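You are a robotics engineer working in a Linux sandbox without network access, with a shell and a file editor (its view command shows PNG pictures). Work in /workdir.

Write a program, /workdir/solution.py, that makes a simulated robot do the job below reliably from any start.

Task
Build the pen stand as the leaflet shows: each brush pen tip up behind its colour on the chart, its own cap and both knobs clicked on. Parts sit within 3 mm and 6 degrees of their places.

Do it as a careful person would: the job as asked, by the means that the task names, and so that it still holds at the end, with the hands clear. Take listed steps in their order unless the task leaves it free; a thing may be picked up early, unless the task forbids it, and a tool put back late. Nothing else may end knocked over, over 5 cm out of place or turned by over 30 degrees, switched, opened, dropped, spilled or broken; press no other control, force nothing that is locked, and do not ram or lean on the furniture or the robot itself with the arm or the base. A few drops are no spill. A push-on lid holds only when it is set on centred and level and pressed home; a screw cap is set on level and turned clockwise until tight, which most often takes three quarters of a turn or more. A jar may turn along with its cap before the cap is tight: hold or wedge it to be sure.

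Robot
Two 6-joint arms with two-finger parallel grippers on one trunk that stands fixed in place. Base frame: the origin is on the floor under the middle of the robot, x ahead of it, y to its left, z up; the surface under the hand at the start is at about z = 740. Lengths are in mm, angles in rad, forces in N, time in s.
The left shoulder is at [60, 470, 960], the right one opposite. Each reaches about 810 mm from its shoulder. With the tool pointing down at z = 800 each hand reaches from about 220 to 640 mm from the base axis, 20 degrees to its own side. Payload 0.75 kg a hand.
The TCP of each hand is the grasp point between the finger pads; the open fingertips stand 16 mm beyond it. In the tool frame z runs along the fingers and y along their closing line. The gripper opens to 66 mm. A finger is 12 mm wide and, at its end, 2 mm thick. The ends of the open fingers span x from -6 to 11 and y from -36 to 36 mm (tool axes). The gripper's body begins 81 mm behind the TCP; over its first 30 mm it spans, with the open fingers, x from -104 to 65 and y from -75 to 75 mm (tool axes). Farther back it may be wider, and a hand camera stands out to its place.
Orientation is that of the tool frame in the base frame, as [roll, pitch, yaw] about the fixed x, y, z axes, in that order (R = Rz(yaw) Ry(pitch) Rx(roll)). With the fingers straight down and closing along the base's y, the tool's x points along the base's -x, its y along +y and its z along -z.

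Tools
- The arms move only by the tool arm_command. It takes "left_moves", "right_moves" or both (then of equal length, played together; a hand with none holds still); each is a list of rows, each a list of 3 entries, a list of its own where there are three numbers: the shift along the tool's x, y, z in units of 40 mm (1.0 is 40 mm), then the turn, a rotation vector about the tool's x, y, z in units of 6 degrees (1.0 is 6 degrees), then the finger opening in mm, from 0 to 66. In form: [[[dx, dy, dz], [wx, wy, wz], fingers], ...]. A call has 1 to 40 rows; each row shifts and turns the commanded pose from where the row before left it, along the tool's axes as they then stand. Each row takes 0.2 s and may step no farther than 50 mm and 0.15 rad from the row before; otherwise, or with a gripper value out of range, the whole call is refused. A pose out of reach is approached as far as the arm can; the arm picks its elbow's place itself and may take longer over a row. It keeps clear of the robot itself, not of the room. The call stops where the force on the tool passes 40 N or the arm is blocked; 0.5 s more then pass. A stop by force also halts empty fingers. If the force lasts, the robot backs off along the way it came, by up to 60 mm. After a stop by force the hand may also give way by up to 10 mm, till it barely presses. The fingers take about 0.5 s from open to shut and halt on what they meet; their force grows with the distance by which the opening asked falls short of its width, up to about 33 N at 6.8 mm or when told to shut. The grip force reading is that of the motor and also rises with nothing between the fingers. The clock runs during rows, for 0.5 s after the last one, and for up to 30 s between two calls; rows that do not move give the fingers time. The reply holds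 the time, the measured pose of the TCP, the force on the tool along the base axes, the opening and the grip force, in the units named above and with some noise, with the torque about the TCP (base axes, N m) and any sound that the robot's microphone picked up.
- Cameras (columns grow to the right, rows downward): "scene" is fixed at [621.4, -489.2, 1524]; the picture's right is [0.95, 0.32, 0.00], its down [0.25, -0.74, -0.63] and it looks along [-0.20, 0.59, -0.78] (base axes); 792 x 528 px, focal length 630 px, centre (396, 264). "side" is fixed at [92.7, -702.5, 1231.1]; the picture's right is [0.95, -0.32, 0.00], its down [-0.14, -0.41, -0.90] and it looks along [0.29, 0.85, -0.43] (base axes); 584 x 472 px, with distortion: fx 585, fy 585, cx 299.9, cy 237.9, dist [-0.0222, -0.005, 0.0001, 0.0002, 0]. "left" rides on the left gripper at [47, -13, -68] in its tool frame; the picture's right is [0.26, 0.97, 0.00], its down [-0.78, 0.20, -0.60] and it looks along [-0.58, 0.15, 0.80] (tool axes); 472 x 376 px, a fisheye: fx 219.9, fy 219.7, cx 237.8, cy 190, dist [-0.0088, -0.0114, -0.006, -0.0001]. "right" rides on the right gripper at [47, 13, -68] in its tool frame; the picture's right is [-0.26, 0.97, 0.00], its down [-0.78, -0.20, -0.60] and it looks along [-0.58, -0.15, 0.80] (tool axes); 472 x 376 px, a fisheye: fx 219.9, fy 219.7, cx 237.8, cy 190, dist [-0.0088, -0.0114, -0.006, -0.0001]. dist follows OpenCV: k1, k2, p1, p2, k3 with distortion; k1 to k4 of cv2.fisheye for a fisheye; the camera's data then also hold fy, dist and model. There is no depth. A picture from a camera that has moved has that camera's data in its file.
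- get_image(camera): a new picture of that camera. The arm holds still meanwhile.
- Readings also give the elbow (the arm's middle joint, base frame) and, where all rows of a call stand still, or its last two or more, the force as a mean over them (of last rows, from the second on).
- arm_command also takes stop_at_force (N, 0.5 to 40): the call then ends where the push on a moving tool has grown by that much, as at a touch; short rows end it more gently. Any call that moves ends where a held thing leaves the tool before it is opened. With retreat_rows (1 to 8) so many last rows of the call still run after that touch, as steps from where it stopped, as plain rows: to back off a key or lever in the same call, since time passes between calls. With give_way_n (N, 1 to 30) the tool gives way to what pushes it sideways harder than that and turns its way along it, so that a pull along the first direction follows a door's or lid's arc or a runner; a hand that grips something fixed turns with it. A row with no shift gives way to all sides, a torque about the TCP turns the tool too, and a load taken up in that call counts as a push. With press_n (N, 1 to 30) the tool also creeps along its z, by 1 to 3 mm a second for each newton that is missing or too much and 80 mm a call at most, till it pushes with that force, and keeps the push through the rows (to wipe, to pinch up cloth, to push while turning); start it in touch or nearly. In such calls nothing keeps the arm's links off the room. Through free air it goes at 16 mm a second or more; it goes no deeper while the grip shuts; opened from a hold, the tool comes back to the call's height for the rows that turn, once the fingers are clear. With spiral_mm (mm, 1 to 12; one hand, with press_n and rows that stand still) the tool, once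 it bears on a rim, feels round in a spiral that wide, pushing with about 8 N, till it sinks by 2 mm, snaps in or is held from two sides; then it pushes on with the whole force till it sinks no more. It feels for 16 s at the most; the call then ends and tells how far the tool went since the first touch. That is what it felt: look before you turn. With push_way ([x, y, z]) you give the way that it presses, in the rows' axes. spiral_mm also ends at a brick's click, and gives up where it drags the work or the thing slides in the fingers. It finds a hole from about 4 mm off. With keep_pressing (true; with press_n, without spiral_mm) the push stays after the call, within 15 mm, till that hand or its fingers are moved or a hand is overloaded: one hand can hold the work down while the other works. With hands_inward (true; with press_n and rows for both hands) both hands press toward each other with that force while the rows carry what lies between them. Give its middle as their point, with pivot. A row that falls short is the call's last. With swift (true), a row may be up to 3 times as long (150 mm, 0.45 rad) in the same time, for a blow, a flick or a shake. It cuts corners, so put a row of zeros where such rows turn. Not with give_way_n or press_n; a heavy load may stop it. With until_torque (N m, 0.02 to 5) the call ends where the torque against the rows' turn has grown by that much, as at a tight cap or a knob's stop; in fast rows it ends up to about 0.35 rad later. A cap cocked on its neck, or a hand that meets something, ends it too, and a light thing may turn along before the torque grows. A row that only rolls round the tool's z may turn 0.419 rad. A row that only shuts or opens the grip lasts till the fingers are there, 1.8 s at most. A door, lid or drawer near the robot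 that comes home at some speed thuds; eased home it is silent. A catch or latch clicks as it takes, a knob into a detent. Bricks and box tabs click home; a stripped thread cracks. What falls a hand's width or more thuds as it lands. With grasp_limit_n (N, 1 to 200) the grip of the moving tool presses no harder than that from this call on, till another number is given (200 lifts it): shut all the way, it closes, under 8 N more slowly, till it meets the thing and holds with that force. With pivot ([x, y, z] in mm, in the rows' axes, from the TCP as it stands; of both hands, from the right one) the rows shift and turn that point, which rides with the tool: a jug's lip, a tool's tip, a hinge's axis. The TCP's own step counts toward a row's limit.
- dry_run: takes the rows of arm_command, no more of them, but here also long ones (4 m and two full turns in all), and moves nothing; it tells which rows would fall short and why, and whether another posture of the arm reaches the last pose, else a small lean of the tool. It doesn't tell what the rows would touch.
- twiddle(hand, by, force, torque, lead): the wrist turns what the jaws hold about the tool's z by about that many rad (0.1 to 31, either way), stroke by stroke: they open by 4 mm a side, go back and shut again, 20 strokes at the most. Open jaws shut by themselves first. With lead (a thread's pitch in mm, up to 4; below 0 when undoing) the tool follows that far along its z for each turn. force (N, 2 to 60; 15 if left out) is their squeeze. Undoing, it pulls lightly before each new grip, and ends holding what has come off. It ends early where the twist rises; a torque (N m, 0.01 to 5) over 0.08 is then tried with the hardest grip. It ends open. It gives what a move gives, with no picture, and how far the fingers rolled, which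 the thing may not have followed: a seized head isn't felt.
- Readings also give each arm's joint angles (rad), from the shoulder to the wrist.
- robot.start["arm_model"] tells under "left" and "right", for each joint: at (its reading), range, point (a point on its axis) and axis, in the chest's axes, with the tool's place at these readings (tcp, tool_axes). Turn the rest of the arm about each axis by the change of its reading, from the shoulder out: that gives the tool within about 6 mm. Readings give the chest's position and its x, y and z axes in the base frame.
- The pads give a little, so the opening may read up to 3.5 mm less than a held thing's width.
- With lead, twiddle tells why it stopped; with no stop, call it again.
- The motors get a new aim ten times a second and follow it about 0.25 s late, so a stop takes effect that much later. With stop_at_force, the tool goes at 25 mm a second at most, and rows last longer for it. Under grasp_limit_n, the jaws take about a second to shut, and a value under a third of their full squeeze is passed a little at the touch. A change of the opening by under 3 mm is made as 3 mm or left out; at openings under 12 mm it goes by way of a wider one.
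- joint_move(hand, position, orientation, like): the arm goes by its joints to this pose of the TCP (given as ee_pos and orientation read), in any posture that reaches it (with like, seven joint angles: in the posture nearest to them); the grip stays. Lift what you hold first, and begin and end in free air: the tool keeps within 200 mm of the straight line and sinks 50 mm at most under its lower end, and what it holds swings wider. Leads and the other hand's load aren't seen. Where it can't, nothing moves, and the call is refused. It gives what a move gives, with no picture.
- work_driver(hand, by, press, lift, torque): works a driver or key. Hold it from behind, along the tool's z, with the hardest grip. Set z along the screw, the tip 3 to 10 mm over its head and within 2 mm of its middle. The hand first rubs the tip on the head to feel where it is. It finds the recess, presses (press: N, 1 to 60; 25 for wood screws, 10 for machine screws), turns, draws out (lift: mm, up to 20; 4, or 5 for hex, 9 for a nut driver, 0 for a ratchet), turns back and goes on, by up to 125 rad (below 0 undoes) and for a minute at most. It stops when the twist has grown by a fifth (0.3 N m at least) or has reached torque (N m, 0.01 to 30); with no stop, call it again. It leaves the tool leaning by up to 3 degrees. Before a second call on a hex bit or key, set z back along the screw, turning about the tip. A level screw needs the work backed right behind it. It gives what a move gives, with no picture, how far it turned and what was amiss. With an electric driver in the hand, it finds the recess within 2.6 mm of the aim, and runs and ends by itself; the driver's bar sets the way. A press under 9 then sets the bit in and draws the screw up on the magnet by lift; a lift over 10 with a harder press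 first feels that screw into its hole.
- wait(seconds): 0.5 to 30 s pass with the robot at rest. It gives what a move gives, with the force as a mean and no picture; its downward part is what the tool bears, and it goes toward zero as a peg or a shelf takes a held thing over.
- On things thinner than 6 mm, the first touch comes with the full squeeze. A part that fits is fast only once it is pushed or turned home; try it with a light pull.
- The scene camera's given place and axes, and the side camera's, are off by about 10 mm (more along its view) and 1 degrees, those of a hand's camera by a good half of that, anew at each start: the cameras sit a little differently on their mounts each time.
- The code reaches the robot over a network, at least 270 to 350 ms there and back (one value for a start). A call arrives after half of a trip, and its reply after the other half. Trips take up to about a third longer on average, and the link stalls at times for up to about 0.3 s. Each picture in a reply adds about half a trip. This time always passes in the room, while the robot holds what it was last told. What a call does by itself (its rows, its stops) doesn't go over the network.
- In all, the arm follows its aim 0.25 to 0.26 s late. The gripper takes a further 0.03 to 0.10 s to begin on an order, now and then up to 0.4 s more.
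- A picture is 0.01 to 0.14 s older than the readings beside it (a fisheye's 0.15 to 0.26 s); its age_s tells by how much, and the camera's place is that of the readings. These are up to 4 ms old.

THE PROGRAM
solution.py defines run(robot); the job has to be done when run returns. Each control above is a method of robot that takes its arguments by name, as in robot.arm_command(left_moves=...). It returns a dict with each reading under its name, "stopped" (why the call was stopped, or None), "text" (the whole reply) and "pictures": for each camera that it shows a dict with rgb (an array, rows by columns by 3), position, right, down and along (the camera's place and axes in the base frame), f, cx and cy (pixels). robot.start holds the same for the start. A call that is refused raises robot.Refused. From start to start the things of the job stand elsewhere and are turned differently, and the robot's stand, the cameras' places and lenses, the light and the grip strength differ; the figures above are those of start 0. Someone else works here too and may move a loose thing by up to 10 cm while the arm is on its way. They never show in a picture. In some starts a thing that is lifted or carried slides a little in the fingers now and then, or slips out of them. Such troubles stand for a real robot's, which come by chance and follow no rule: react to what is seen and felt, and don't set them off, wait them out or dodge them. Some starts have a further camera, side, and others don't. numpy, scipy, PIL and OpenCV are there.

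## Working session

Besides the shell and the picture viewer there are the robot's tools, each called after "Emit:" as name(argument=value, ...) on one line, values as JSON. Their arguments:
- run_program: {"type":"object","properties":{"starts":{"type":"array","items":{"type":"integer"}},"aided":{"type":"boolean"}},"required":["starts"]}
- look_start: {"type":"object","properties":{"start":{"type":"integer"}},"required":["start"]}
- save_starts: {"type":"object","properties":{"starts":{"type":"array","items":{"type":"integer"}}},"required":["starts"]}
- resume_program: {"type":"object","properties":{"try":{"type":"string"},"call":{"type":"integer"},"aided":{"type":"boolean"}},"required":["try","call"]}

Start 0 reads:
time: 0.0
left_ee_pos: [442.8, 332.6, 981.1]
left_orientation: [3.136, -0.014, 3.14]
left_ft_force: [0.0, -0.6, -0.1]
left_ft_torque: [0.0, -0.03, 0.04]
left_gripper_width: 65.9
left_grip_force: 0.1
left_joint angles: [0.346, 0.194, 0.0, 1.585, 0.0, 1.379, 0.342]
left_elbow: [170.1, 431.1, 1243.0]
right_ee_pos: [341.1, -87.6, 979.6]
right_orientation: [-3.127, -0.011, -3.138]
right_ft_force: [0.0, -0.1, -0.7]
right_ft_torque: [0.03, -0.01, 0.02]
right_gripper_width: 65.9
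right_grip_force: 0.1
right_joint angles: [0.937, 0.431, 0.0, 1.234, 0.0, 1.496, 0.932]
right_elbow: [166.0, -325.0, 1208.1]
chest position: [0.1, 0.1, 960.1]
chest axes: [[1.0, -0.0002, 0.0], [0.0002, 1.0, 0.0], [0.0, 0.0, 1.0]]
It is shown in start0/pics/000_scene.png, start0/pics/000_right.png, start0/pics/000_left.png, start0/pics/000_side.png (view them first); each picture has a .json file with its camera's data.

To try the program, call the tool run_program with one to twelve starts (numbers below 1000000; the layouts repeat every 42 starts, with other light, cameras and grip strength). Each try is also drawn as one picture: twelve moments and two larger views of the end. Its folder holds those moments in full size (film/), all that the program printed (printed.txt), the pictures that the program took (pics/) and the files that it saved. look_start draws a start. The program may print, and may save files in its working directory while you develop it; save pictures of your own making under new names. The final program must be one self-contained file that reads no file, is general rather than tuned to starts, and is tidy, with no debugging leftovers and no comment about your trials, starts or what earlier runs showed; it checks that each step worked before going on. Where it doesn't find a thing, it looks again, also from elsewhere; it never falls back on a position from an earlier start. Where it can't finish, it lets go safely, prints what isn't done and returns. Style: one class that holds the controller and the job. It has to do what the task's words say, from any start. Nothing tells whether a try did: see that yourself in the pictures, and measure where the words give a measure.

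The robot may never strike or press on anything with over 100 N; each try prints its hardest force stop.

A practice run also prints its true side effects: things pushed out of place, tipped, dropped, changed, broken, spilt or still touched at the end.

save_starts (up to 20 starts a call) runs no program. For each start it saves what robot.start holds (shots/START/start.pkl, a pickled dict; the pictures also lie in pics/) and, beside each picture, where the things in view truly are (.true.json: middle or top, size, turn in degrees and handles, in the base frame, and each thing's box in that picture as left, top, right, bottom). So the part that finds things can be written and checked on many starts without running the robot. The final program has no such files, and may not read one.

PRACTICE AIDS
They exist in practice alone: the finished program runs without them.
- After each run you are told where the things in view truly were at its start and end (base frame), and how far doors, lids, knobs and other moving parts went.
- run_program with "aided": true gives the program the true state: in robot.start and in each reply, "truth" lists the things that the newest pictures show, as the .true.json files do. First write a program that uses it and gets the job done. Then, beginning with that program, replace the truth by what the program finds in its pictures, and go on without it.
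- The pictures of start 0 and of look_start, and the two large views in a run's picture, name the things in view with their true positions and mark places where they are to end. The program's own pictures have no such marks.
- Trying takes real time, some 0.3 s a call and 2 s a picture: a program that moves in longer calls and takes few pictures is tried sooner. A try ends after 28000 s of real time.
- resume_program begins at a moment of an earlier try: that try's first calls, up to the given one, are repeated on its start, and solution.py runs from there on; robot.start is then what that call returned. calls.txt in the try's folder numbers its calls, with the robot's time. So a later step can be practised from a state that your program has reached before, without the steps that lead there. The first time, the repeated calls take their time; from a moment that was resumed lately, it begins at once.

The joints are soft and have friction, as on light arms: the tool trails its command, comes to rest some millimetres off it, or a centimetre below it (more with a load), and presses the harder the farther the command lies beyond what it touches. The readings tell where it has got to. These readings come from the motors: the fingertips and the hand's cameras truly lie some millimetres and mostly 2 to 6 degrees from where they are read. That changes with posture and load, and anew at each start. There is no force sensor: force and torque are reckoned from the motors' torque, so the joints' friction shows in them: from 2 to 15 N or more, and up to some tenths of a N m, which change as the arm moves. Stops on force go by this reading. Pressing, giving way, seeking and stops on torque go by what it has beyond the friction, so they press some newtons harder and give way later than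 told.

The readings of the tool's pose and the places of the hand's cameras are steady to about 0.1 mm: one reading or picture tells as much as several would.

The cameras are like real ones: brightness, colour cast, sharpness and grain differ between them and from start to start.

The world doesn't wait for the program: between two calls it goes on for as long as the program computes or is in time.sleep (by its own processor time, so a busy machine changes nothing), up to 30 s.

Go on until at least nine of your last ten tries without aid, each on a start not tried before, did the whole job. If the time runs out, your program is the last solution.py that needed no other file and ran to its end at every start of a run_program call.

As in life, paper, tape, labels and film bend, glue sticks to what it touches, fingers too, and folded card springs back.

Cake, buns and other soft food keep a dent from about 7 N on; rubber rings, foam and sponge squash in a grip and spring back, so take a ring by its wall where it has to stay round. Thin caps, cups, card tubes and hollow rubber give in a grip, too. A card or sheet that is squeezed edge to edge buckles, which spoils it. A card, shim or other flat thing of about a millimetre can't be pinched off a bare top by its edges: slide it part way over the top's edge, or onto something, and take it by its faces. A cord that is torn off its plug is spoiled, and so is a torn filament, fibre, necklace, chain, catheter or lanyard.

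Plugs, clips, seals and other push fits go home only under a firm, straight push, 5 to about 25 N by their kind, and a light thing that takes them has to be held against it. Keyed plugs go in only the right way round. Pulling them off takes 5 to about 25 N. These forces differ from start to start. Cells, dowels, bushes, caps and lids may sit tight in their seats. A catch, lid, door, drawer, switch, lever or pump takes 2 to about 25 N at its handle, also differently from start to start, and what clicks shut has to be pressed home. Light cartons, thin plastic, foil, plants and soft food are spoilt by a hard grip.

```bash
cd /workdir; ls -laR . | head -50; cat start0/pics/*.json; nproc; free -g; python3 -c "import cv2, scipy, numpy; print(cv2.__version__, scipy.__version__, numpy.__version__)"
```

```text
.:
total 16
drwxr-xr-x  4 agent agent 4096 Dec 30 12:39 .
drwxr-xr-x 22 root  root  4096 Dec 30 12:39 ..
drwxr-xr-x  2 agent agent 4096 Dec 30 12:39 pics
drwxr-xr-x  3 agent agent 4096 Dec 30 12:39 start0

./pics:
total 8
drwxr-xr-x 2 agent agent 4096 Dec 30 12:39 .
drwxr-xr-x 4 agent agent 4096 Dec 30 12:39 ..

./start0:
total 12
drwxr-xr-x 3 agent agent 4096 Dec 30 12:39 .
drwxr-xr-x 4 agent agent 4096 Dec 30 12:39 ..
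drwxr-xr-x 2 agent agent 4096 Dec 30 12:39 pics

./start0/pics:
total 1640
drwxr-xr-x 2 agent agent   4096 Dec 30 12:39 .
drwxr-xr-x 3 agent agent   4096 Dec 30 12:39 ..
-rw-r--r-- 1 agent agent    274 Jan  1  1970 000_left.json
-rw-r--r-- 1 agent agent 294493 Jan  1  1970 000_left.png
-rw-r--r-- 1 agent agent    275 Jan  1  1970 000_right.json
-rw-r--r-- 1 agent agent 258353 Jan  1  1970 000_right.png
-rw-r--r-- 1 agent agent    194 Jan  1  1970 000_scene.json
-rw-r--r-- 1 agent agent 639832 Jan  1  1970 000_scene.png
-rw-r--r-- 1 agent agent    270 Jan  1  1970 000_side.json
-rw-r--r-- 1 agent agent 452342 Jan  1  1970 000_side.png
{"position": [397.1, 319.2, 1049.4], "right": [-0.2532, 0.9673, 0.0082], "down": [0.7853, 0.2006, 0.5857], "along": [0.5649, 0.1547, -0.8105], "f": 219.9, "cx": 237.8, "cy": 190.0, "fy": 219.7, "dist": [-0.0088, -0.0114, -0.006, -0.0001], "model": "fisheye", "age_s": 0.238}{"position": [294.7, -73.6, 1048.0], "right": [0.2527, 0.9674, -0.0182], "down": [0.7835, -0.1936, 0.5905], "along": [0.5676, -0.1635, -0.8068], "f": 219.9, "cx": 237.8, "cy": 190.0, "fy": 219.7, "dist": [-0.0088, -0.0114, -0.006, -0.0001], "model": "fisheye", "age_s": 0.25}{"position": [621.4, -489.2, 1524.0], "right": [0.946, 0.3242, 0.0], "down": [0.2525, -0.7366, -0.6274], "along": [-0.2034, 0.5935, -0.7787], "f": 629.7, "cx": 396.0, "cy": 264.0, "age_s": 0.05}{"position": [92.7, -702.5, 1231.1], "right": [0.9471, -0.321, 0.0], "down": [-0.139, -0.4101, -0.9014], "along": [0.2893, 0.8537, -0.433], "f": 585.0, "cx": 299.9, "cy": 237.9, "fy": 585.0, "dist": [-0.0222, -0.005, 0.0001, 0.0002, 0], "model": "radial", "age_s": 0.03}2
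               total        used        free      shared  buff/cache   available
Mem:               3           0           3           0           0           3
Swap:              0           0           0
4.12.0 1.16.1 2.3.5
```

View /workdir/start0/pics/000_scene.png

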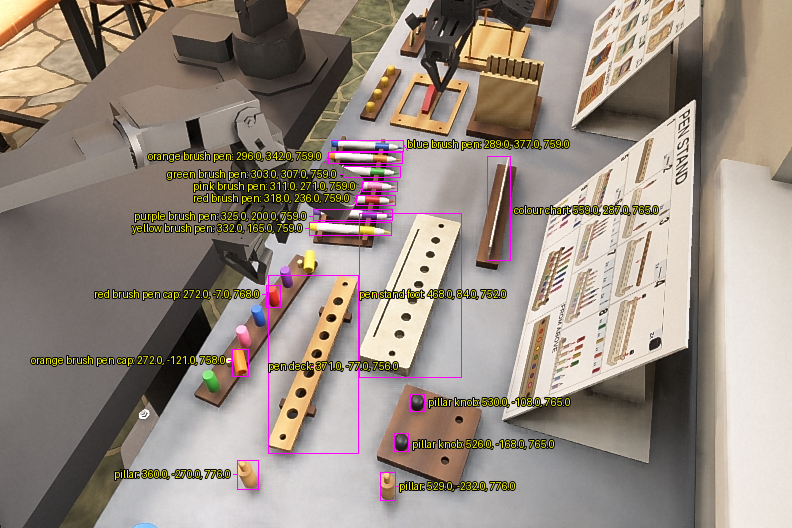

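View /workdir/start0/pics/000_right.png

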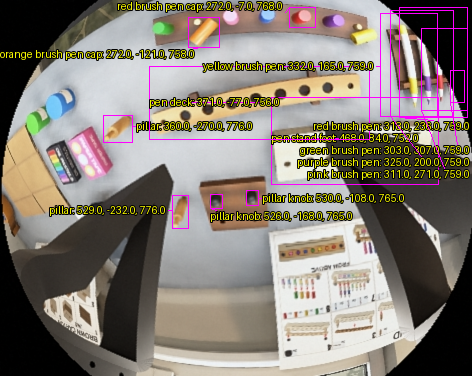

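View /workdir/start0/pics/000_left.png

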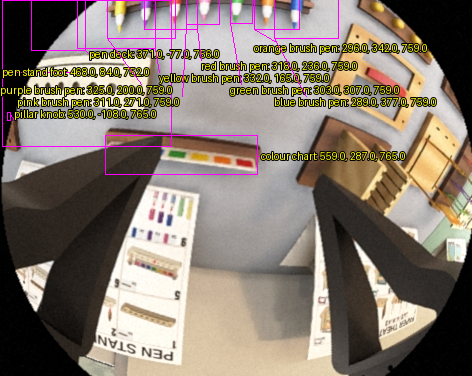

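View /workdir/start0/pics/000_side.png

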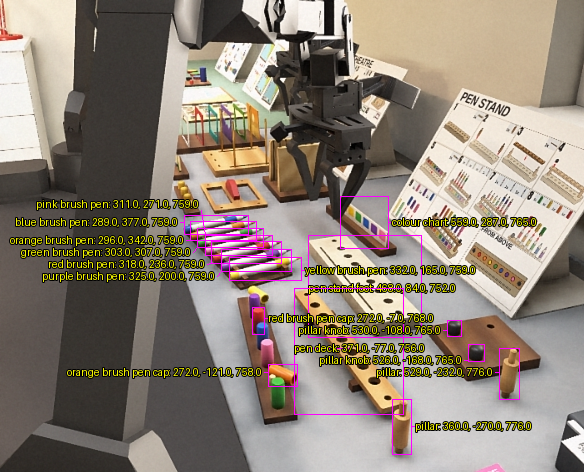

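Emit:
save_starts(starts=[0,1,2,3,4,5,6,7,8,9,10,11,12,13,14,15,16,17,18,19])

```text
shots/0: start.pkl, pics/000_scene.true.json, pics/000_right.true.json, pics/000_left.true.json, pics/000_side.true.json
shots/1: start.pkl, pics/000_scene.true.json, pics/000_right.true.json, pics/000_left.true.json, pics/000_side.true.json
shots/2: start.pkl, pics/000_scene.true.json, pics/000_right.true.json, pics/000_left.true.json, pics/000_side.true.json
shots/3: start.pkl, pics/000_scene.true.json, pics/000_right.true.json, pics/000_left.true.json, pics/000_side.true.json
shots/4: start.pkl, pics/000_scene.true.json, pics/000_right.true.json, pics/000_left.true.json, pics/000_side.true.json
shots/5: start.pkl, pics/000_scene.true.json, pics/000_right.true.json, pics/000_left.true.json, pics/000_side.true.json
shots/6: start.pkl, pics/000_scene.true.json, pics/000_right.true.json, pics/000_left.true.json, pics/000_side.true.json
shots/7: start.pkl, pics/000_scene.true.json, pics/000_right.true.json, pics/000_left.true.json, pics/000_side.true.json
shots/8: start.pkl, pics/000_scene.true.json, pics/000_right.true.json, pics/000_left.true.json, pics/000_side.true.json
shots/9: start.pkl, pics/000_scene.true.json, pics/000_right.true.json, pics/000_left.true.json, pics/000_side.true.json
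shots/10: start.pkl, pics/000_scene.true.json, pics/000_right.true.json, pics/000_left.true.json, pics/000_side.true.json
shots/11: start.pkl, pics/000_scene.true.json, pics/000_right.true.json, pics/000_left.true.json, pics/000_side.true.json
shots/12: start.pkl, pics/000_scene.true.json, pics/000_right.true.json, pics/000_left.true.json, pics/000_side.true.json
shots/13: start.pkl, pics/000_scene.true.json, pics/000_right.true.json, pics/000_left.true.json, pics/000_side.true.json
shots/14: start.pkl, pics/000_scene.true.json, pics/000_right.true.json, pics/000_left.true.json, pics/000_side.true.json
shots/15: start.pkl, pics/000_scene.true.json, pics/000_right.true.json, pics/000_left.true.json, pics/000_side.true.json
shots/16: start.pkl, pics/000_scene.true.json, pics/000_right.true.json, pics/000_left.true.json, pics/000_side.true.json
shots/17: start.pkl, pics/000_scene.true.json, pics/000_right.true.json, pics/000_left.true.json, pics/000_side.true.json
shots/18: start.pkl, pics/000_scene.true.json, pics/000_right.true.json, pics/000_left.true.json, pics/000_side.true.json
shots/19: start.pkl, pics/000_scene.true.json, pics/000_right.true.json, pics/000_left.true.json, pics/000_side.true.json
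```

```bash
cd /workdir; ls; ls shots | head -30; ls -la shots/0 shots/0/pics; cat shots/0/pics/*scene*.true.json
```

```text
pics
shots
start0
0
1
10
11
12
13
14
15
16
17
18
19
2
3
4
5
6
7
8
9
shots/0:
total 3092
drwxr-xr-x  3 agent agent    4096 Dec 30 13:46 .
drwxr-xr-x 22 agent agent    4096 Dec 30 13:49 ..
drwxr-xr-x  2 agent agent    4096 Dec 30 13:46 pics
-rw-r--r--  1 agent agent 3151654 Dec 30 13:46 start.pkl

shots/0/pics:
total 1640
drwxr-xr-x 2 agent agent   4096 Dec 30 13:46 .
drwxr-xr-x 3 agent agent   4096 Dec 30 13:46 ..
-rw-r--r-- 1 agent agent    274 Jan  1  1970 000_left.json
-rw-r--r-- 1 agent agent 292739 Jan  1  1970 000_left.png
-rw-r--r-- 1 agent agent   2634 Jan  1  1970 000_left.true.json
-rw-r--r-- 1 agent agent    275 Jan  1  1970 000_right.json
-rw-r--r-- 1 agent agent 247463 Jan  1  1970 000_right.png
-rw-r--r-- 1 agent agent   2698 Jan  1  1970 000_right.true.json
-rw-r--r-- 1 agent agent    194 Jan  1  1970 000_scene.json
-rw-r--r-- 1 agent agent 642264 Jan  1  1970 000_scene.png
-rw-r--r-- 1 agent agent   2798 Jan  1  1970 000_scene.true.json
-rw-r--r-- 1 agent agent    270 Jan  1  1970 000_side.json
-rw-r--r-- 1 agent agent 447944 Jan  1  1970 000_side.png
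-rw-r--r-- 1 agent agent   2798 Jan  1  1970 000_side.true.json
{"time_s": 0.0, "things": [{"name": "pen stand foot", "centre": [468.0, 84.0, 752.0], "size": [294.0, 76.0, 24.0], "yaw": -91.0, "tilt": 0, "foot_top_z": [740.0, 764.0], "box": [359, 213, 461, 377]}, {"name": "pillar", "centre": [360.0, -270.0, 776.0], "size": [18.0, 18.0, 72.0], "yaw": 94.0, "tilt": 0, "foot_top_z": [740.0, 811.0], "box": [237, 460, 258, 489]}, {"name": "pillar", "centre": [529.0, -232.0, 776.0], "size": [18.0, 18.0, 72.0], "yaw": -72.0, "tilt": 0, "foot_top_z": [740.0, 811.0], "box": [380, 472, 395, 500]}, {"name": "pen deck", "centre": [371.0, -77.0, 756.0], "size": [290.0, 32.0, 8.0], "yaw": -88.0, "tilt": 0, "foot_top_z": [752.0, 760.0], "box": [268, 275, 358, 453]}, {"name": "colour chart", "centre": [559.0, 287.0, 765.0], "size": [224.0, 3.0, 40.0], "yaw": -86.0, "tilt": 0, "foot_top_z": [745.0, 785.0], "box": [487, 156, 510, 260]}, {"name": "red brush pen", "centre": [318.0, 236.0, 759.0], "size": [14.0, 14.0, 137.0], "yaw": -78.0, "tilt": 90, "foot_top_z": [751.0, 766.0], "box": [356, 195, 395, 205]}, {"name": "orange brush pen", "centre": [296.0, 342.0, 759.0], "size": [14.0, 14.0, 137.0], "yaw": -78.0, "tilt": 90, "foot_top_z": [751.0, 766.0], "box": [328, 152, 402, 163]}, {"name": "yellow brush pen", "centre": [332.0, 165.0, 759.0], "size": [14.0, 14.0, 137.0], "yaw": -78.0, "tilt": 90, "foot_top_z": [751.0, 766.0], "box": [309, 222, 391, 235]}, {"name": "green brush pen", "centre": [303.0, 307.0, 759.0], "size": [14.0, 14.0, 137.0], "yaw": -78.0, "tilt": 90, "foot_top_z": [751.0, 766.0], "box": [343, 166, 400, 177]}, {"name": "blue brush pen", "centre": [289.0, 377.0, 759.0], "size": [14.0, 14.0, 137.0], "yaw": -78.0, "tilt": 90, "foot_top_z": [751.0, 766.0], "box": [331, 140, 403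, 151]}, {"name": "purple brush pen", "centre": [325.0, 200.0, 759.0], "size": [14.0, 14.0, 137.0], "yaw": -78.0, "tilt": 90, "foot_top_z": [751.0, 766.0], "box": [313, 209, 392, 220]}, {"name": "pink brush pen", "centre": [311.0, 271.0, 759.0], "size": [14.0, 14.0, 137.0], "yaw": -78.0, "tilt": 90, "foot_top_z": [751.0, 766.0], "box": [362, 181, 397, 191]}, {"name": "pillar knob", "centre": [530.0, -108.0, 765.0], "size": [19.0, 19.0, 18.0], "yaw": -93.0, "tilt": 0, "foot_top_z": [756.0, 774.0], "box": [410, 394, 424, 411]}, {"name": "pillar knob", "centre": [526.0, -168.0, 765.0], "size": [19.0, 19.0, 18.0], "yaw": -93.0, "tilt": 0, "foot_top_z": [756.0, 774.0], "box": [394, 433, 408, 451]}, {"name": "red brush pen cap", "centre": [272.0, -7.0, 768.0], "size": [17.0, 17.0, 36.0], "yaw": -97.0, "tilt": 0, "foot_top_z": [750.0, 786.0], "box": [266, 285, 280, 307]}, {"name": "orange brush pen cap", "centre": [272.0, -121.0, 758.0], "size": [17.0, 17.0, 36.0], "yaw": 157.0, "tilt": 90, "foot_top_z": [750.0, 767.0], "box": [232, 349, 248, 376]}]}
```

```bash
cd /workdir; mkdir -p v; cat > util.py <<'E'
import pickle, json, numpy as np, cv2
def load(s): return pickle.load(open(f'/workdir/shots/{s}/start.pkl','rb'))
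def truth(s,cam='scene'): return json.load(open(f'/workdir/shots/{s}/pics/000_{cam}.true.json'))['things']
def save(name,rgb,k=1):
    if k!=1: rgb=cv2.resize(rgb,None,fx=k,fy=k,interpolation=cv2.INTER_CUBIC)
    cv2.imwrite(f'/workdir/v/{name}.png',np.ascontiguousarray(rgb[...,::-1]))
E
python3 -c "
from util import *
s=load(0)
for k,v in s.items():
    if k=='pictures':
        for c,p in v.items(): print(c,{a:(b.shape if a=='rgb' else b) for a,b in p.items()})
    else: print(k,v)
im=s['pictures']['scene']['rgb']
save('a',im[90:450,480:720],4)
save('b',im[120:520,170:530],3)
im=s['pictures']['side']['rgb']
save('c',im[80:330,380:584],5)
"
```

```text
stopped None
text time: 0.0
left_ee_pos: [442.8, 332.6, 981.1]
left_orientation: [3.136, -0.014, 3.14]
left_ft_force: [0.0, -0.6, -0.1]
left_ft_torque: [0.0, -0.03, 0.04]
left_gripper_width: 65.9
left_grip_force: 0.1
left_joint angles: [0.346, 0.194, 0.0, 1.585, 0.0, 1.379, 0.342]
left_elbow: [170.1, 431.1, 1243.0]
right_ee_pos: [341.1, -87.6, 979.6]
right_orientation: [-3.127, -0.011, -3.138]
right_ft_force: [0.0, -0.1, -0.7]
right_ft_torque: [0.03, -0.01, 0.02]
right_gripper_width: 65.9
right_grip_force: 0.1
right_joint angles: [0.937, 0.431, 0.0, 1.234, 0.0, 1.496, 0.932]
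right_elbow: [166.0, -325.0, 1208.1]
chest position: [0.1, 0.1, 960.1]
chest axes: [[1.0, -0.0002, 0.0], [0.0002, 1.0, 0.0], [0.0, 0.0, 1.0]]
time 0.0
left_ee_pos [442.8, 332.6, 981.1]
left_orientation [3.136, -0.014, 3.14]
left_ft_force [0.0, -0.6, -0.1]
left_ft_torque [0.0, -0.03, 0.04]
left_gripper_width 65.9
left_grip_force 0.1
left_joint angles [0.346, 0.194, 0.0, 1.585, 0.0, 1.379, 0.342]
left_elbow [170.1, 431.1, 1243.0]
right_ee_pos [341.1, -87.6, 979.6]
right_orientation [-3.127, -0.011, -3.138]
right_ft_force [0.0, -0.1, -0.7]
right_ft_torque [0.03, -0.01, 0.02]
right_gripper_width 65.9
right_grip_force 0.1
right_joint angles [0.937, 0.431, 0.0, 1.234, 0.0, 1.496, 0.932]
right_elbow [166.0, -325.0, 1208.1]
chest position [0.1, 0.1, 960.1]
chest axes [[1.0, -0.0002, 0.0], [0.0002, 1.0, 0.0], [0.0, 0.0, 1.0]]
scene {'position': array([ 621.4, -489.2, 1524. ]), 'right': array([0.946 , 0.3242, 0.    ]), 'down': array([ 0.2525, -0.7366, -0.6274]), 'along': array([-0.2034,  0.5935, -0.7787]), 'f': 629.7, 'cx': 396.0, 'cy': 264.0, 'age_s': 0.05, 'rgb': (528, 792, 3)}
right {'position': array([ 294.7,  -73.6, 1048. ]), 'right': array([ 0.2527,  0.9674, -0.0182]), 'down': array([ 0.7835, -0.1936,  0.5905]), 'along': array([ 0.5676, -0.1635, -0.8068]), 'f': 219.9, 'cx': 237.8, 'cy': 190.0, 'fy': 219.7, 'dist': array([-0.0088, -0.0114, -0.006 , -0.0001]), 'model': 'fisheye', 'age_s': 0.25, 'rgb': (376, 472, 3)}
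left {'position': array([ 397.1,  319.2, 1049.4]), 'right': array([-0.2532,  0.9673,  0.0082]), 'down': array([0.7853, 0.2006, 0.5857]), 'along': array([ 0.5649,  0.1547, -0.8105]), 'f': 219.9, 'cx': 237.8, 'cy': 190.0, 'fy': 219.7, 'dist': array([-0.0088, -0.0114, -0.006 , -0.0001]), 'model': 'fisheye', 'age_s': 0.238, 'rgb': (376, 472, 3)}
side {'position': array([  92.7, -702.5, 1231.1]), 'right': array([ 0.9471, -0.321 ,  0.    ]), 'down': array([-0.139 , -0.4101, -0.9014]), 'along': array([ 0.2893,  0.8537, -0.433 ]), 'f': 585.0, 'cx': 299.9, 'cy': 237.9, 'fy': 585.0, 'dist': array([-0.0222, -0.005 ,  0.0001,  0.0002,  0.    ]), 'model': 'radial', 'age_s': 0.03, 'rgb': (472, 584, 3)}
arm_model {'left': {'at': [0.34488, 0.19426, 0.0, 1.58511, -0.00052, 1.37846, 0.34243], 'range': [[-3.05433, 3.05433], [-1.81514, 1.22173], [0.0, 0.0], [0.03491, 3.10669], [-3.05433, 3.05433], [-1.8326, 2.19911], [-3.05433, 3.05433]], 'point': [[60.0, 470.0, -48.1], [60.0, 470.0, 0.0], [60.0, 470.0, 0.0], [169.5, 430.7, 282.9], [353.6, 364.5, 241.5], [445.7, 331.5, 220.8], [444.1, 332.1, 116.0]], 'axis': [[0.0, 0.0, -1.0], [0.338, 0.9411, 0.0], [0.0, 0.0, 0.0], [0.338, 0.9411, 0.0], [-0.9208, 0.3307, 0.207], [0.3381, 0.9411, 0.0005], [0.0151, -0.0059, 0.9999]], 'slides': [False, False, False, False, False, False, False], 'tcp': [442.8, 332.6, 21.1], 'tool_axes': [[-0.9999, 0.0016, 0.0143], [0.0017, 1.0, 0.0059], [-0.0143, 0.0059, -0.9999]]}, 'right': {'at': [0.93672, 0.43162, 0.0, 1.23325, 0.0007, 1.49522, 0.93183], 'range': [[-3.05433, 3.05433], [-1.81514, 1.22173], [0.0, 0.0], [0.03491, 3.10669], [-3.05433, 3.05433], [-1.8326, 2.19911], [-3.05433, 3.05433]], 'point': [[60.0, -470.0, -48.0], [60.0, -470.0, 0.0], [60.0, -470.0, 0.0], [166.4, -325.3, 247.6], [284.4, -164.9, 228.8], [343.4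, -84.7, 219.4], [342.2, -86.2, 114.6]], 'axis': [[0.0, 0.0, 1.0], [-0.8056, 0.5925, 0.0], [0.0, 0.0, 0.0], [-0.8056, 0.5925, 0.0], [0.5899, 0.802, -0.094], [-0.8055, 0.5925, 0.0008], [-0.0116, -0.0146, -0.9998]], 'slides': [False, False, False, False, False, False, False], 'tcp': [341.1, -87.6, 19.6], 'tool_axes': [[-0.9999, -0.0038, 0.0109], [-0.004, 0.9999, -0.0145], [-0.0109, -0.0146, -0.9998]]}}
```

View /workdir/v/b.png

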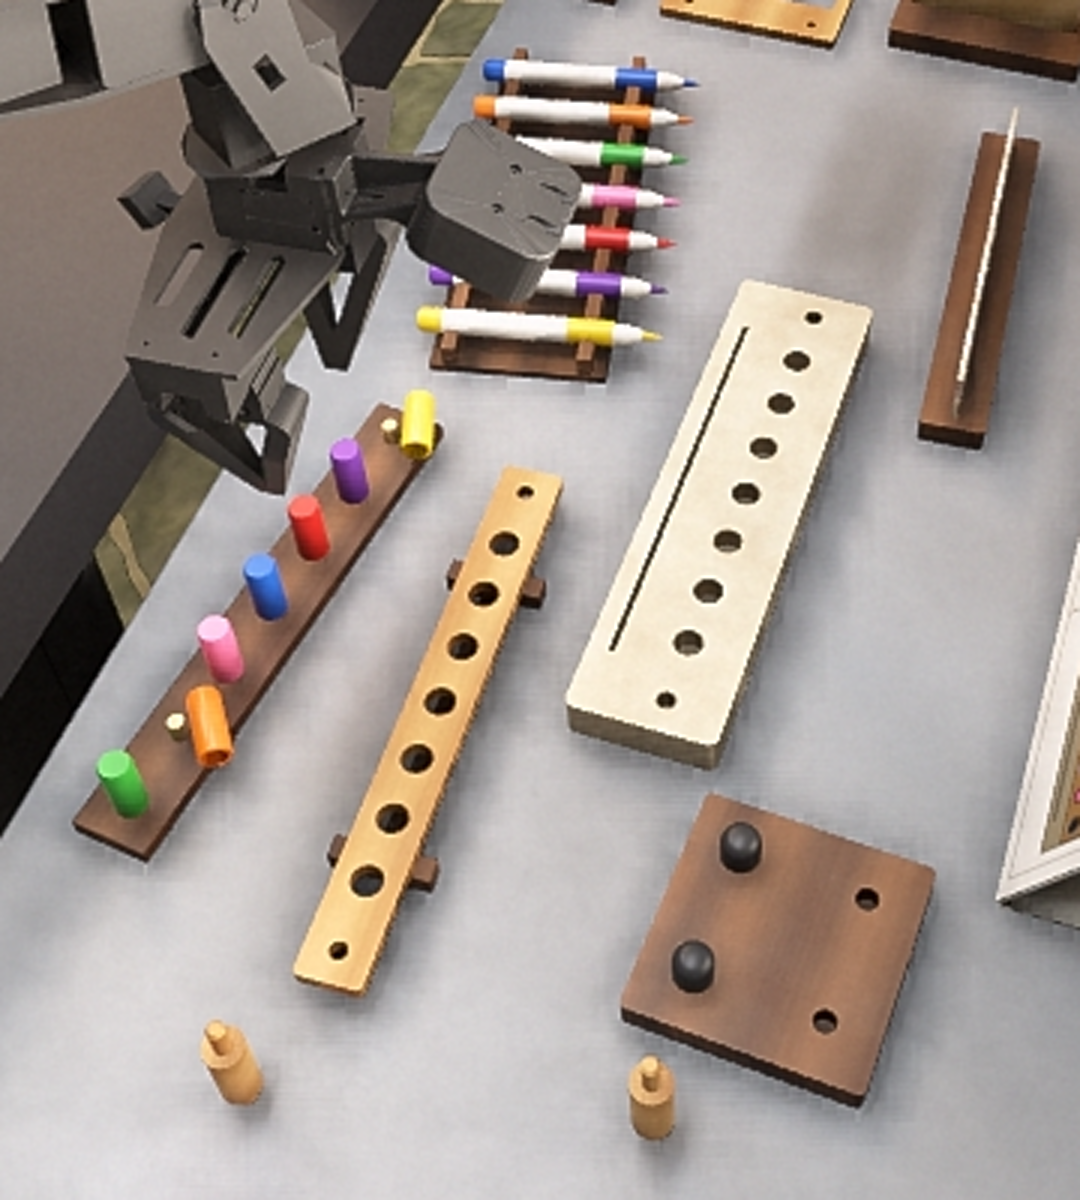

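View /workdir/v/c.png

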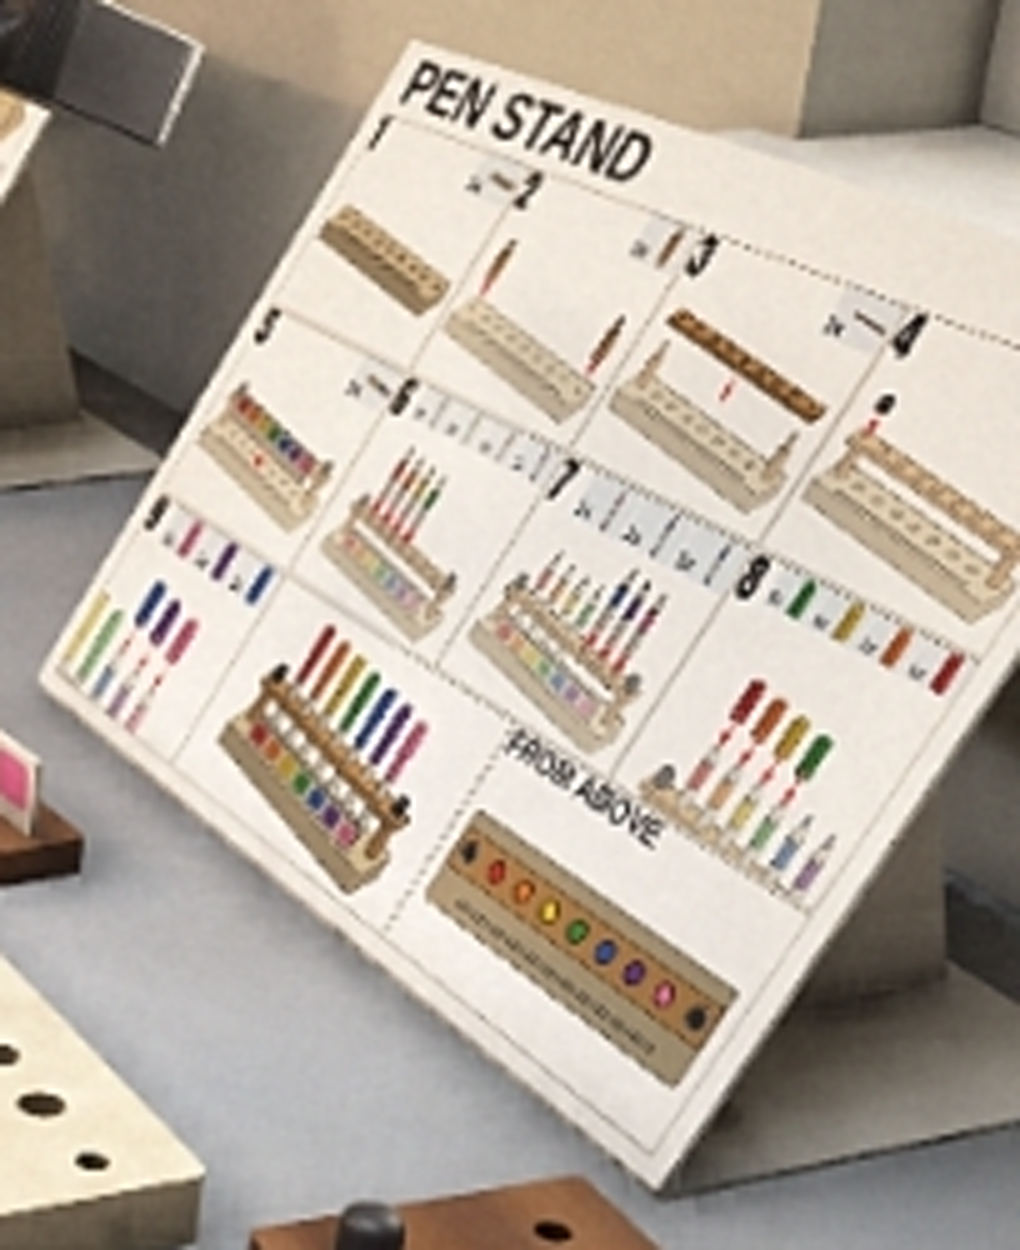

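Emit:
save_starts(starts=[20,21,22,23,24,25,26,27,28,29,30,31,32,33,34,35,36,37,38,39])

```text
shots/20: start.pkl, pics/000_scene.true.json, pics/000_right.true.json, pics/000_left.true.json, pics/000_side.true.json
shots/21: start.pkl, pics/000_scene.true.json, pics/000_right.true.json, pics/000_left.true.json, pics/000_side.true.json
shots/22: start.pkl, pics/000_scene.true.json, pics/000_right.true.json, pics/000_left.true.json, pics/000_side.true.json
shots/23: start.pkl, pics/000_scene.true.json, pics/000_right.true.json, pics/000_left.true.json, pics/000_side.true.json
shots/24: start.pkl, pics/000_scene.true.json, pics/000_right.true.json, pics/000_left.true.json, pics/000_side.true.json
shots/25: start.pkl, pics/000_scene.true.json, pics/000_right.true.json, pics/000_left.true.json, pics/000_side.true.json
shots/26: start.pkl, pics/000_scene.true.json, pics/000_right.true.json, pics/000_left.true.json, pics/000_side.true.json
shots/27: start.pkl, pics/000_scene.true.json, pics/000_right.true.json, pics/000_left.true.json, pics/000_side.true.json
shots/28: start.pkl, pics/000_scene.true.json, pics/000_right.true.json, pics/000_left.true.json, pics/000_side.true.json
shots/29: start.pkl, pics/000_scene.true.json, pics/000_right.true.json, pics/000_left.true.json, pics/000_side.true.json
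shots/30: start.pkl, pics/000_scene.true.json, pics/000_right.true.json, pics/000_left.true.json, pics/000_side.true.json
shots/31: start.pkl, pics/000_scene.true.json, pics/000_right.true.json, pics/000_left.true.json, pics/000_side.true.json
shots/32: start.pkl, pics/000_scene.true.json, pics/000_right.true.json, pics/000_left.true.json, pics/000_side.true.json
shots/33: start.pkl, pics/000_scene.true.json, pics/000_right.true.json, pics/000_left.true.json, pics/000_side.true.json
shots/34: start.pkl, pics/000_scene.true.json, pics/000_right.true.json, pics/000_left.true.json, pics/000_side.true.json
shots/35: start.pkl, pics/000_scene.true.json, pics/000_right.true.json, pics/000_left.true.json, pics/000_side.true.json
shots/36: start.pkl, pics/000_scene.true.json, pics/000_right.true.json, pics/000_left.true.json, pics/000_side.true.json
shots/37: start.pkl, pics/000_scene.true.json, pics/000_right.true.json, pics/000_left.true.json, pics/000_side.true.json
shots/38: start.pkl, pics/000_scene.true.json, pics/000_right.true.json, pics/000_left.true.json, pics/000_side.true.json
shots/39: start.pkl, pics/000_scene.true.json, pics/000_right.true.json, pics/000_left.true.json, pics/000_side.true.json
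```

```bash
cd /workdir; python3 -c "
from util import *
for g in range(5):
    ims=[]
    for s in range(4*g,4*g+4):
        im=load(s)['pictures']['scene']['rgb']
        o=np.zeros((560,840,3),np.uint8); h,w=im.shape[:2]; o[:min(h,560),:min(w,840)]=im[:560,:840]
        cv2.putText(o,str(s),(10,30),0,1,(255,0,0),2)
        ims.append(o)
    save(f'g{g}',np.vstack([np.hstack(ims[:2]),np.hstack(ims[2:])]))
for s in range(20):
    st=load(s); print(s,list(st['pictures']),st['pictures']['scene']['position'],st['pictures']['scene']['along'],st['pictures']['scene']['f'],st['pictures']['scene']['rgb'].shape,st['left_ee_pos'],st['right_ee_pos'],st['chest position'],st['pictures']['left']['f'],st['pictures']['left']['rgb'].shape)
"
```

```text
0 ['scene', 'right', 'left', 'side'] [ 621.4 -489.2 1524. ] [-0.2034  0.5935 -0.7787] 629.7 (528, 792, 3) [442.8, 332.6, 981.1] [341.1, -87.6, 979.6] [0.1, 0.1, 960.1] 219.9 (376, 472, 3)
1 ['scene', 'right', 'left', 'side'] [ 177.3 -693.6 1429.5] [ 0.273   0.68   -0.6805] 589.7 (528, 792, 3) [333.3, 116.1, 1017.4] [324.9, -137.6, 1054.6] [-0.1, 0.0, 960.0] 219.9 (376, 472, 3)
2 ['scene', 'right', 'left', 'side'] [  52.6  724.1 1362.2] [ 0.33   -0.7279 -0.601 ] 641.3 (528, 792, 3) [262.2, 122.5, 1076.6] [282.9, -57.0, 1064.4] [0.1, 0.0, 959.9] 219.9 (376, 472, 3)
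3 ['scene', 'right', 'left', 'side'] [ 792.2 -481.  1613.7] [-0.3458  0.4345 -0.8317] 588.8 (528, 792, 3) [281.4, 65.7, 1062.2] [342.7, -238.6, 1085.1] [-0.0, -0.0, 960.0] 219.9 (376, 472, 3)
4 ['scene', 'right', 'left', 'side'] [ 181.7  610.7 1442.2] [ 0.2695 -0.6495 -0.711 ] 599.9 (528, 792, 3) [264.4, 117.8, 1065.6] [432.0, -264.4, 998.9] [-0.2, -0.1, 959.9] 219.9 (376, 472, 3)
5 ['scene', 'right', 'left', 'side'] [ 782.2 -560.9 1387.2] [-0.3589  0.6763 -0.6433] 634.0 (528, 792, 3) [456.9, 334.2, 1016.7] [277.7, -77.1, 1055.2] [-0.1, 0.0, 960.1] 219.9 (376, 472, 3)
6 ['scene', 'right', 'left', 'side'] [ 879.9  -88.5 1616.9] [-0.5369  0.0637 -0.8413] 560.3 (528, 792, 3) [326.7, 133.4, 1005.9] [317.3, -154.5, 1032.4] [0.2, 0.0, 960.2] 219.9 (376, 472, 3)
7 ['scene', 'right', 'left', 'side'] [ 245.1  729.4 1341.1] [ 0.1152 -0.8013 -0.5871] 629.9 (528, 792, 3) [309.7, 170.9, 1073.6] [330.2, -123.5, 1047.6] [-0.0, -0.1, 959.9] 219.9 (376, 472, 3)
8 ['scene', 'right', 'left', 'side'] [ 310.4  623.5 1541.3] [ 0.1961 -0.626  -0.7548] 603.1 (528, 792, 3) [269.1, 105.3, 1063.1] [341.1, -90.8, 1035.7] [0.1, 0.1, 960.0] 219.9 (376, 472, 3)
9 ['scene', 'right', 'left', 'side'] [ 173.3 -781.7 1440.5] [ 0.3197  0.7109 -0.6265] 655.8 (528, 792, 3) [336.5, 106.7, 1003.9] [389.6, -226.0, 1020.0] [0.1, -0.0, 959.9] 219.9 (376, 472, 3)
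10 ['scene', 'right', 'left', 'side'] [ 830.4 -483.9 1367.6] [-0.4836  0.6278 -0.6099] 645.6 (528, 792, 3) [345.5, 235.5, 1066.9] [338.2, -99.5, 1028.3] [0.0, 0.0, 960.0] 219.9 (376, 472, 3)
11 ['scene', 'right', 'left', 'side'] [ 194.3  870.7 1634.6] [ 0.2787 -0.691  -0.667 ] 725.3 (528, 792, 3) [321.5, 145.9, 1061.5] [334.7, -111.8, 1020.9] [-0.3, 0.1, 960.0] 219.9 (376, 472, 3)
12 ['scene', 'right', 'left', 'side'] [ 175.3 -628.6 1517.4] [ 0.2488  0.6358 -0.7306] 596.6 (528, 792, 3) [336.7, 105.2, 1018.5] [315.9, -157.8, 1053.1] [0.1, 0.0, 960.2] 219.9 (376, 472, 3)
13 ['scene', 'right', 'left', 'side'] [ 277.2 -561.5 1518.1] [ 0.1567  0.6837 -0.7127] 626.4 (528, 792, 3) [326.2, 301.9, 1083.5] [282.8, -58.5, 1069.7] [0.1, -0.0, 960.0] 219.9 (376, 472, 3)
14 ['scene', 'right', 'left', 'side'] [ 217.6  753.5 1470.9] [ 0.2381 -0.6729 -0.7004] 725.3 (528, 792, 3) [356.8, 217.2, 1063.8] [394.1, -132.8, 974.8] [-0.0, 0.0, 959.9] 219.9 (376, 472, 3)
15 ['scene', 'right', 'left', 'side'] [ 146.7  501.8 1629.5] [ 0.3216 -0.454  -0.8309] 575.8 (528, 792, 3) [371.1, 190.8, 1024.3] [274.5, -86.6, 1067.0] [-0.0, -0.1, 959.9] 219.9 (376, 472, 3)
16 ['scene', 'right', 'left', 'side'] [ 161.4  760.5 1407.1] [ 0.304  -0.6986 -0.6478] 648.5 (528, 792, 3) [302.9, 183.4, 1085.5] [282.5, -54.0, 954.6] [0.0, 0.1, 960.1] 219.9 (376, 472, 3)
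17 ['scene', 'right', 'left', 'side'] [ 177.9 -641.5 1448.8] [ 0.3354  0.6452 -0.6864] 551.9 (528, 792, 3) [325.1, 137.4, 993.5] [332.7, -115.2, 1047.6] [-0.1, 0.0, 960.1] 219.9 (376, 472, 3)
18 ['scene', 'right', 'left', 'side'] [ 799.9 -322.7 1559.2] [-0.4223  0.3851 -0.8206] 588.9 (528, 792, 3) [326.0, 135.4, 1007.1] [333.2, -115.3, 1047.0] [0.1, -0.0, 960.2] 219.9 (376, 472, 3)
19 ['scene', 'right', 'left', 'side'] [ 850.1 -385.9 1555.2] [-0.3739  0.4386 -0.8172] 533.1 (528, 792, 3) [342.8, 238.5, 1034.4] [336.6, -105.3, 1036.4] [-0.0, 0.1, 959.8] 219.9 (376, 472, 3)
```

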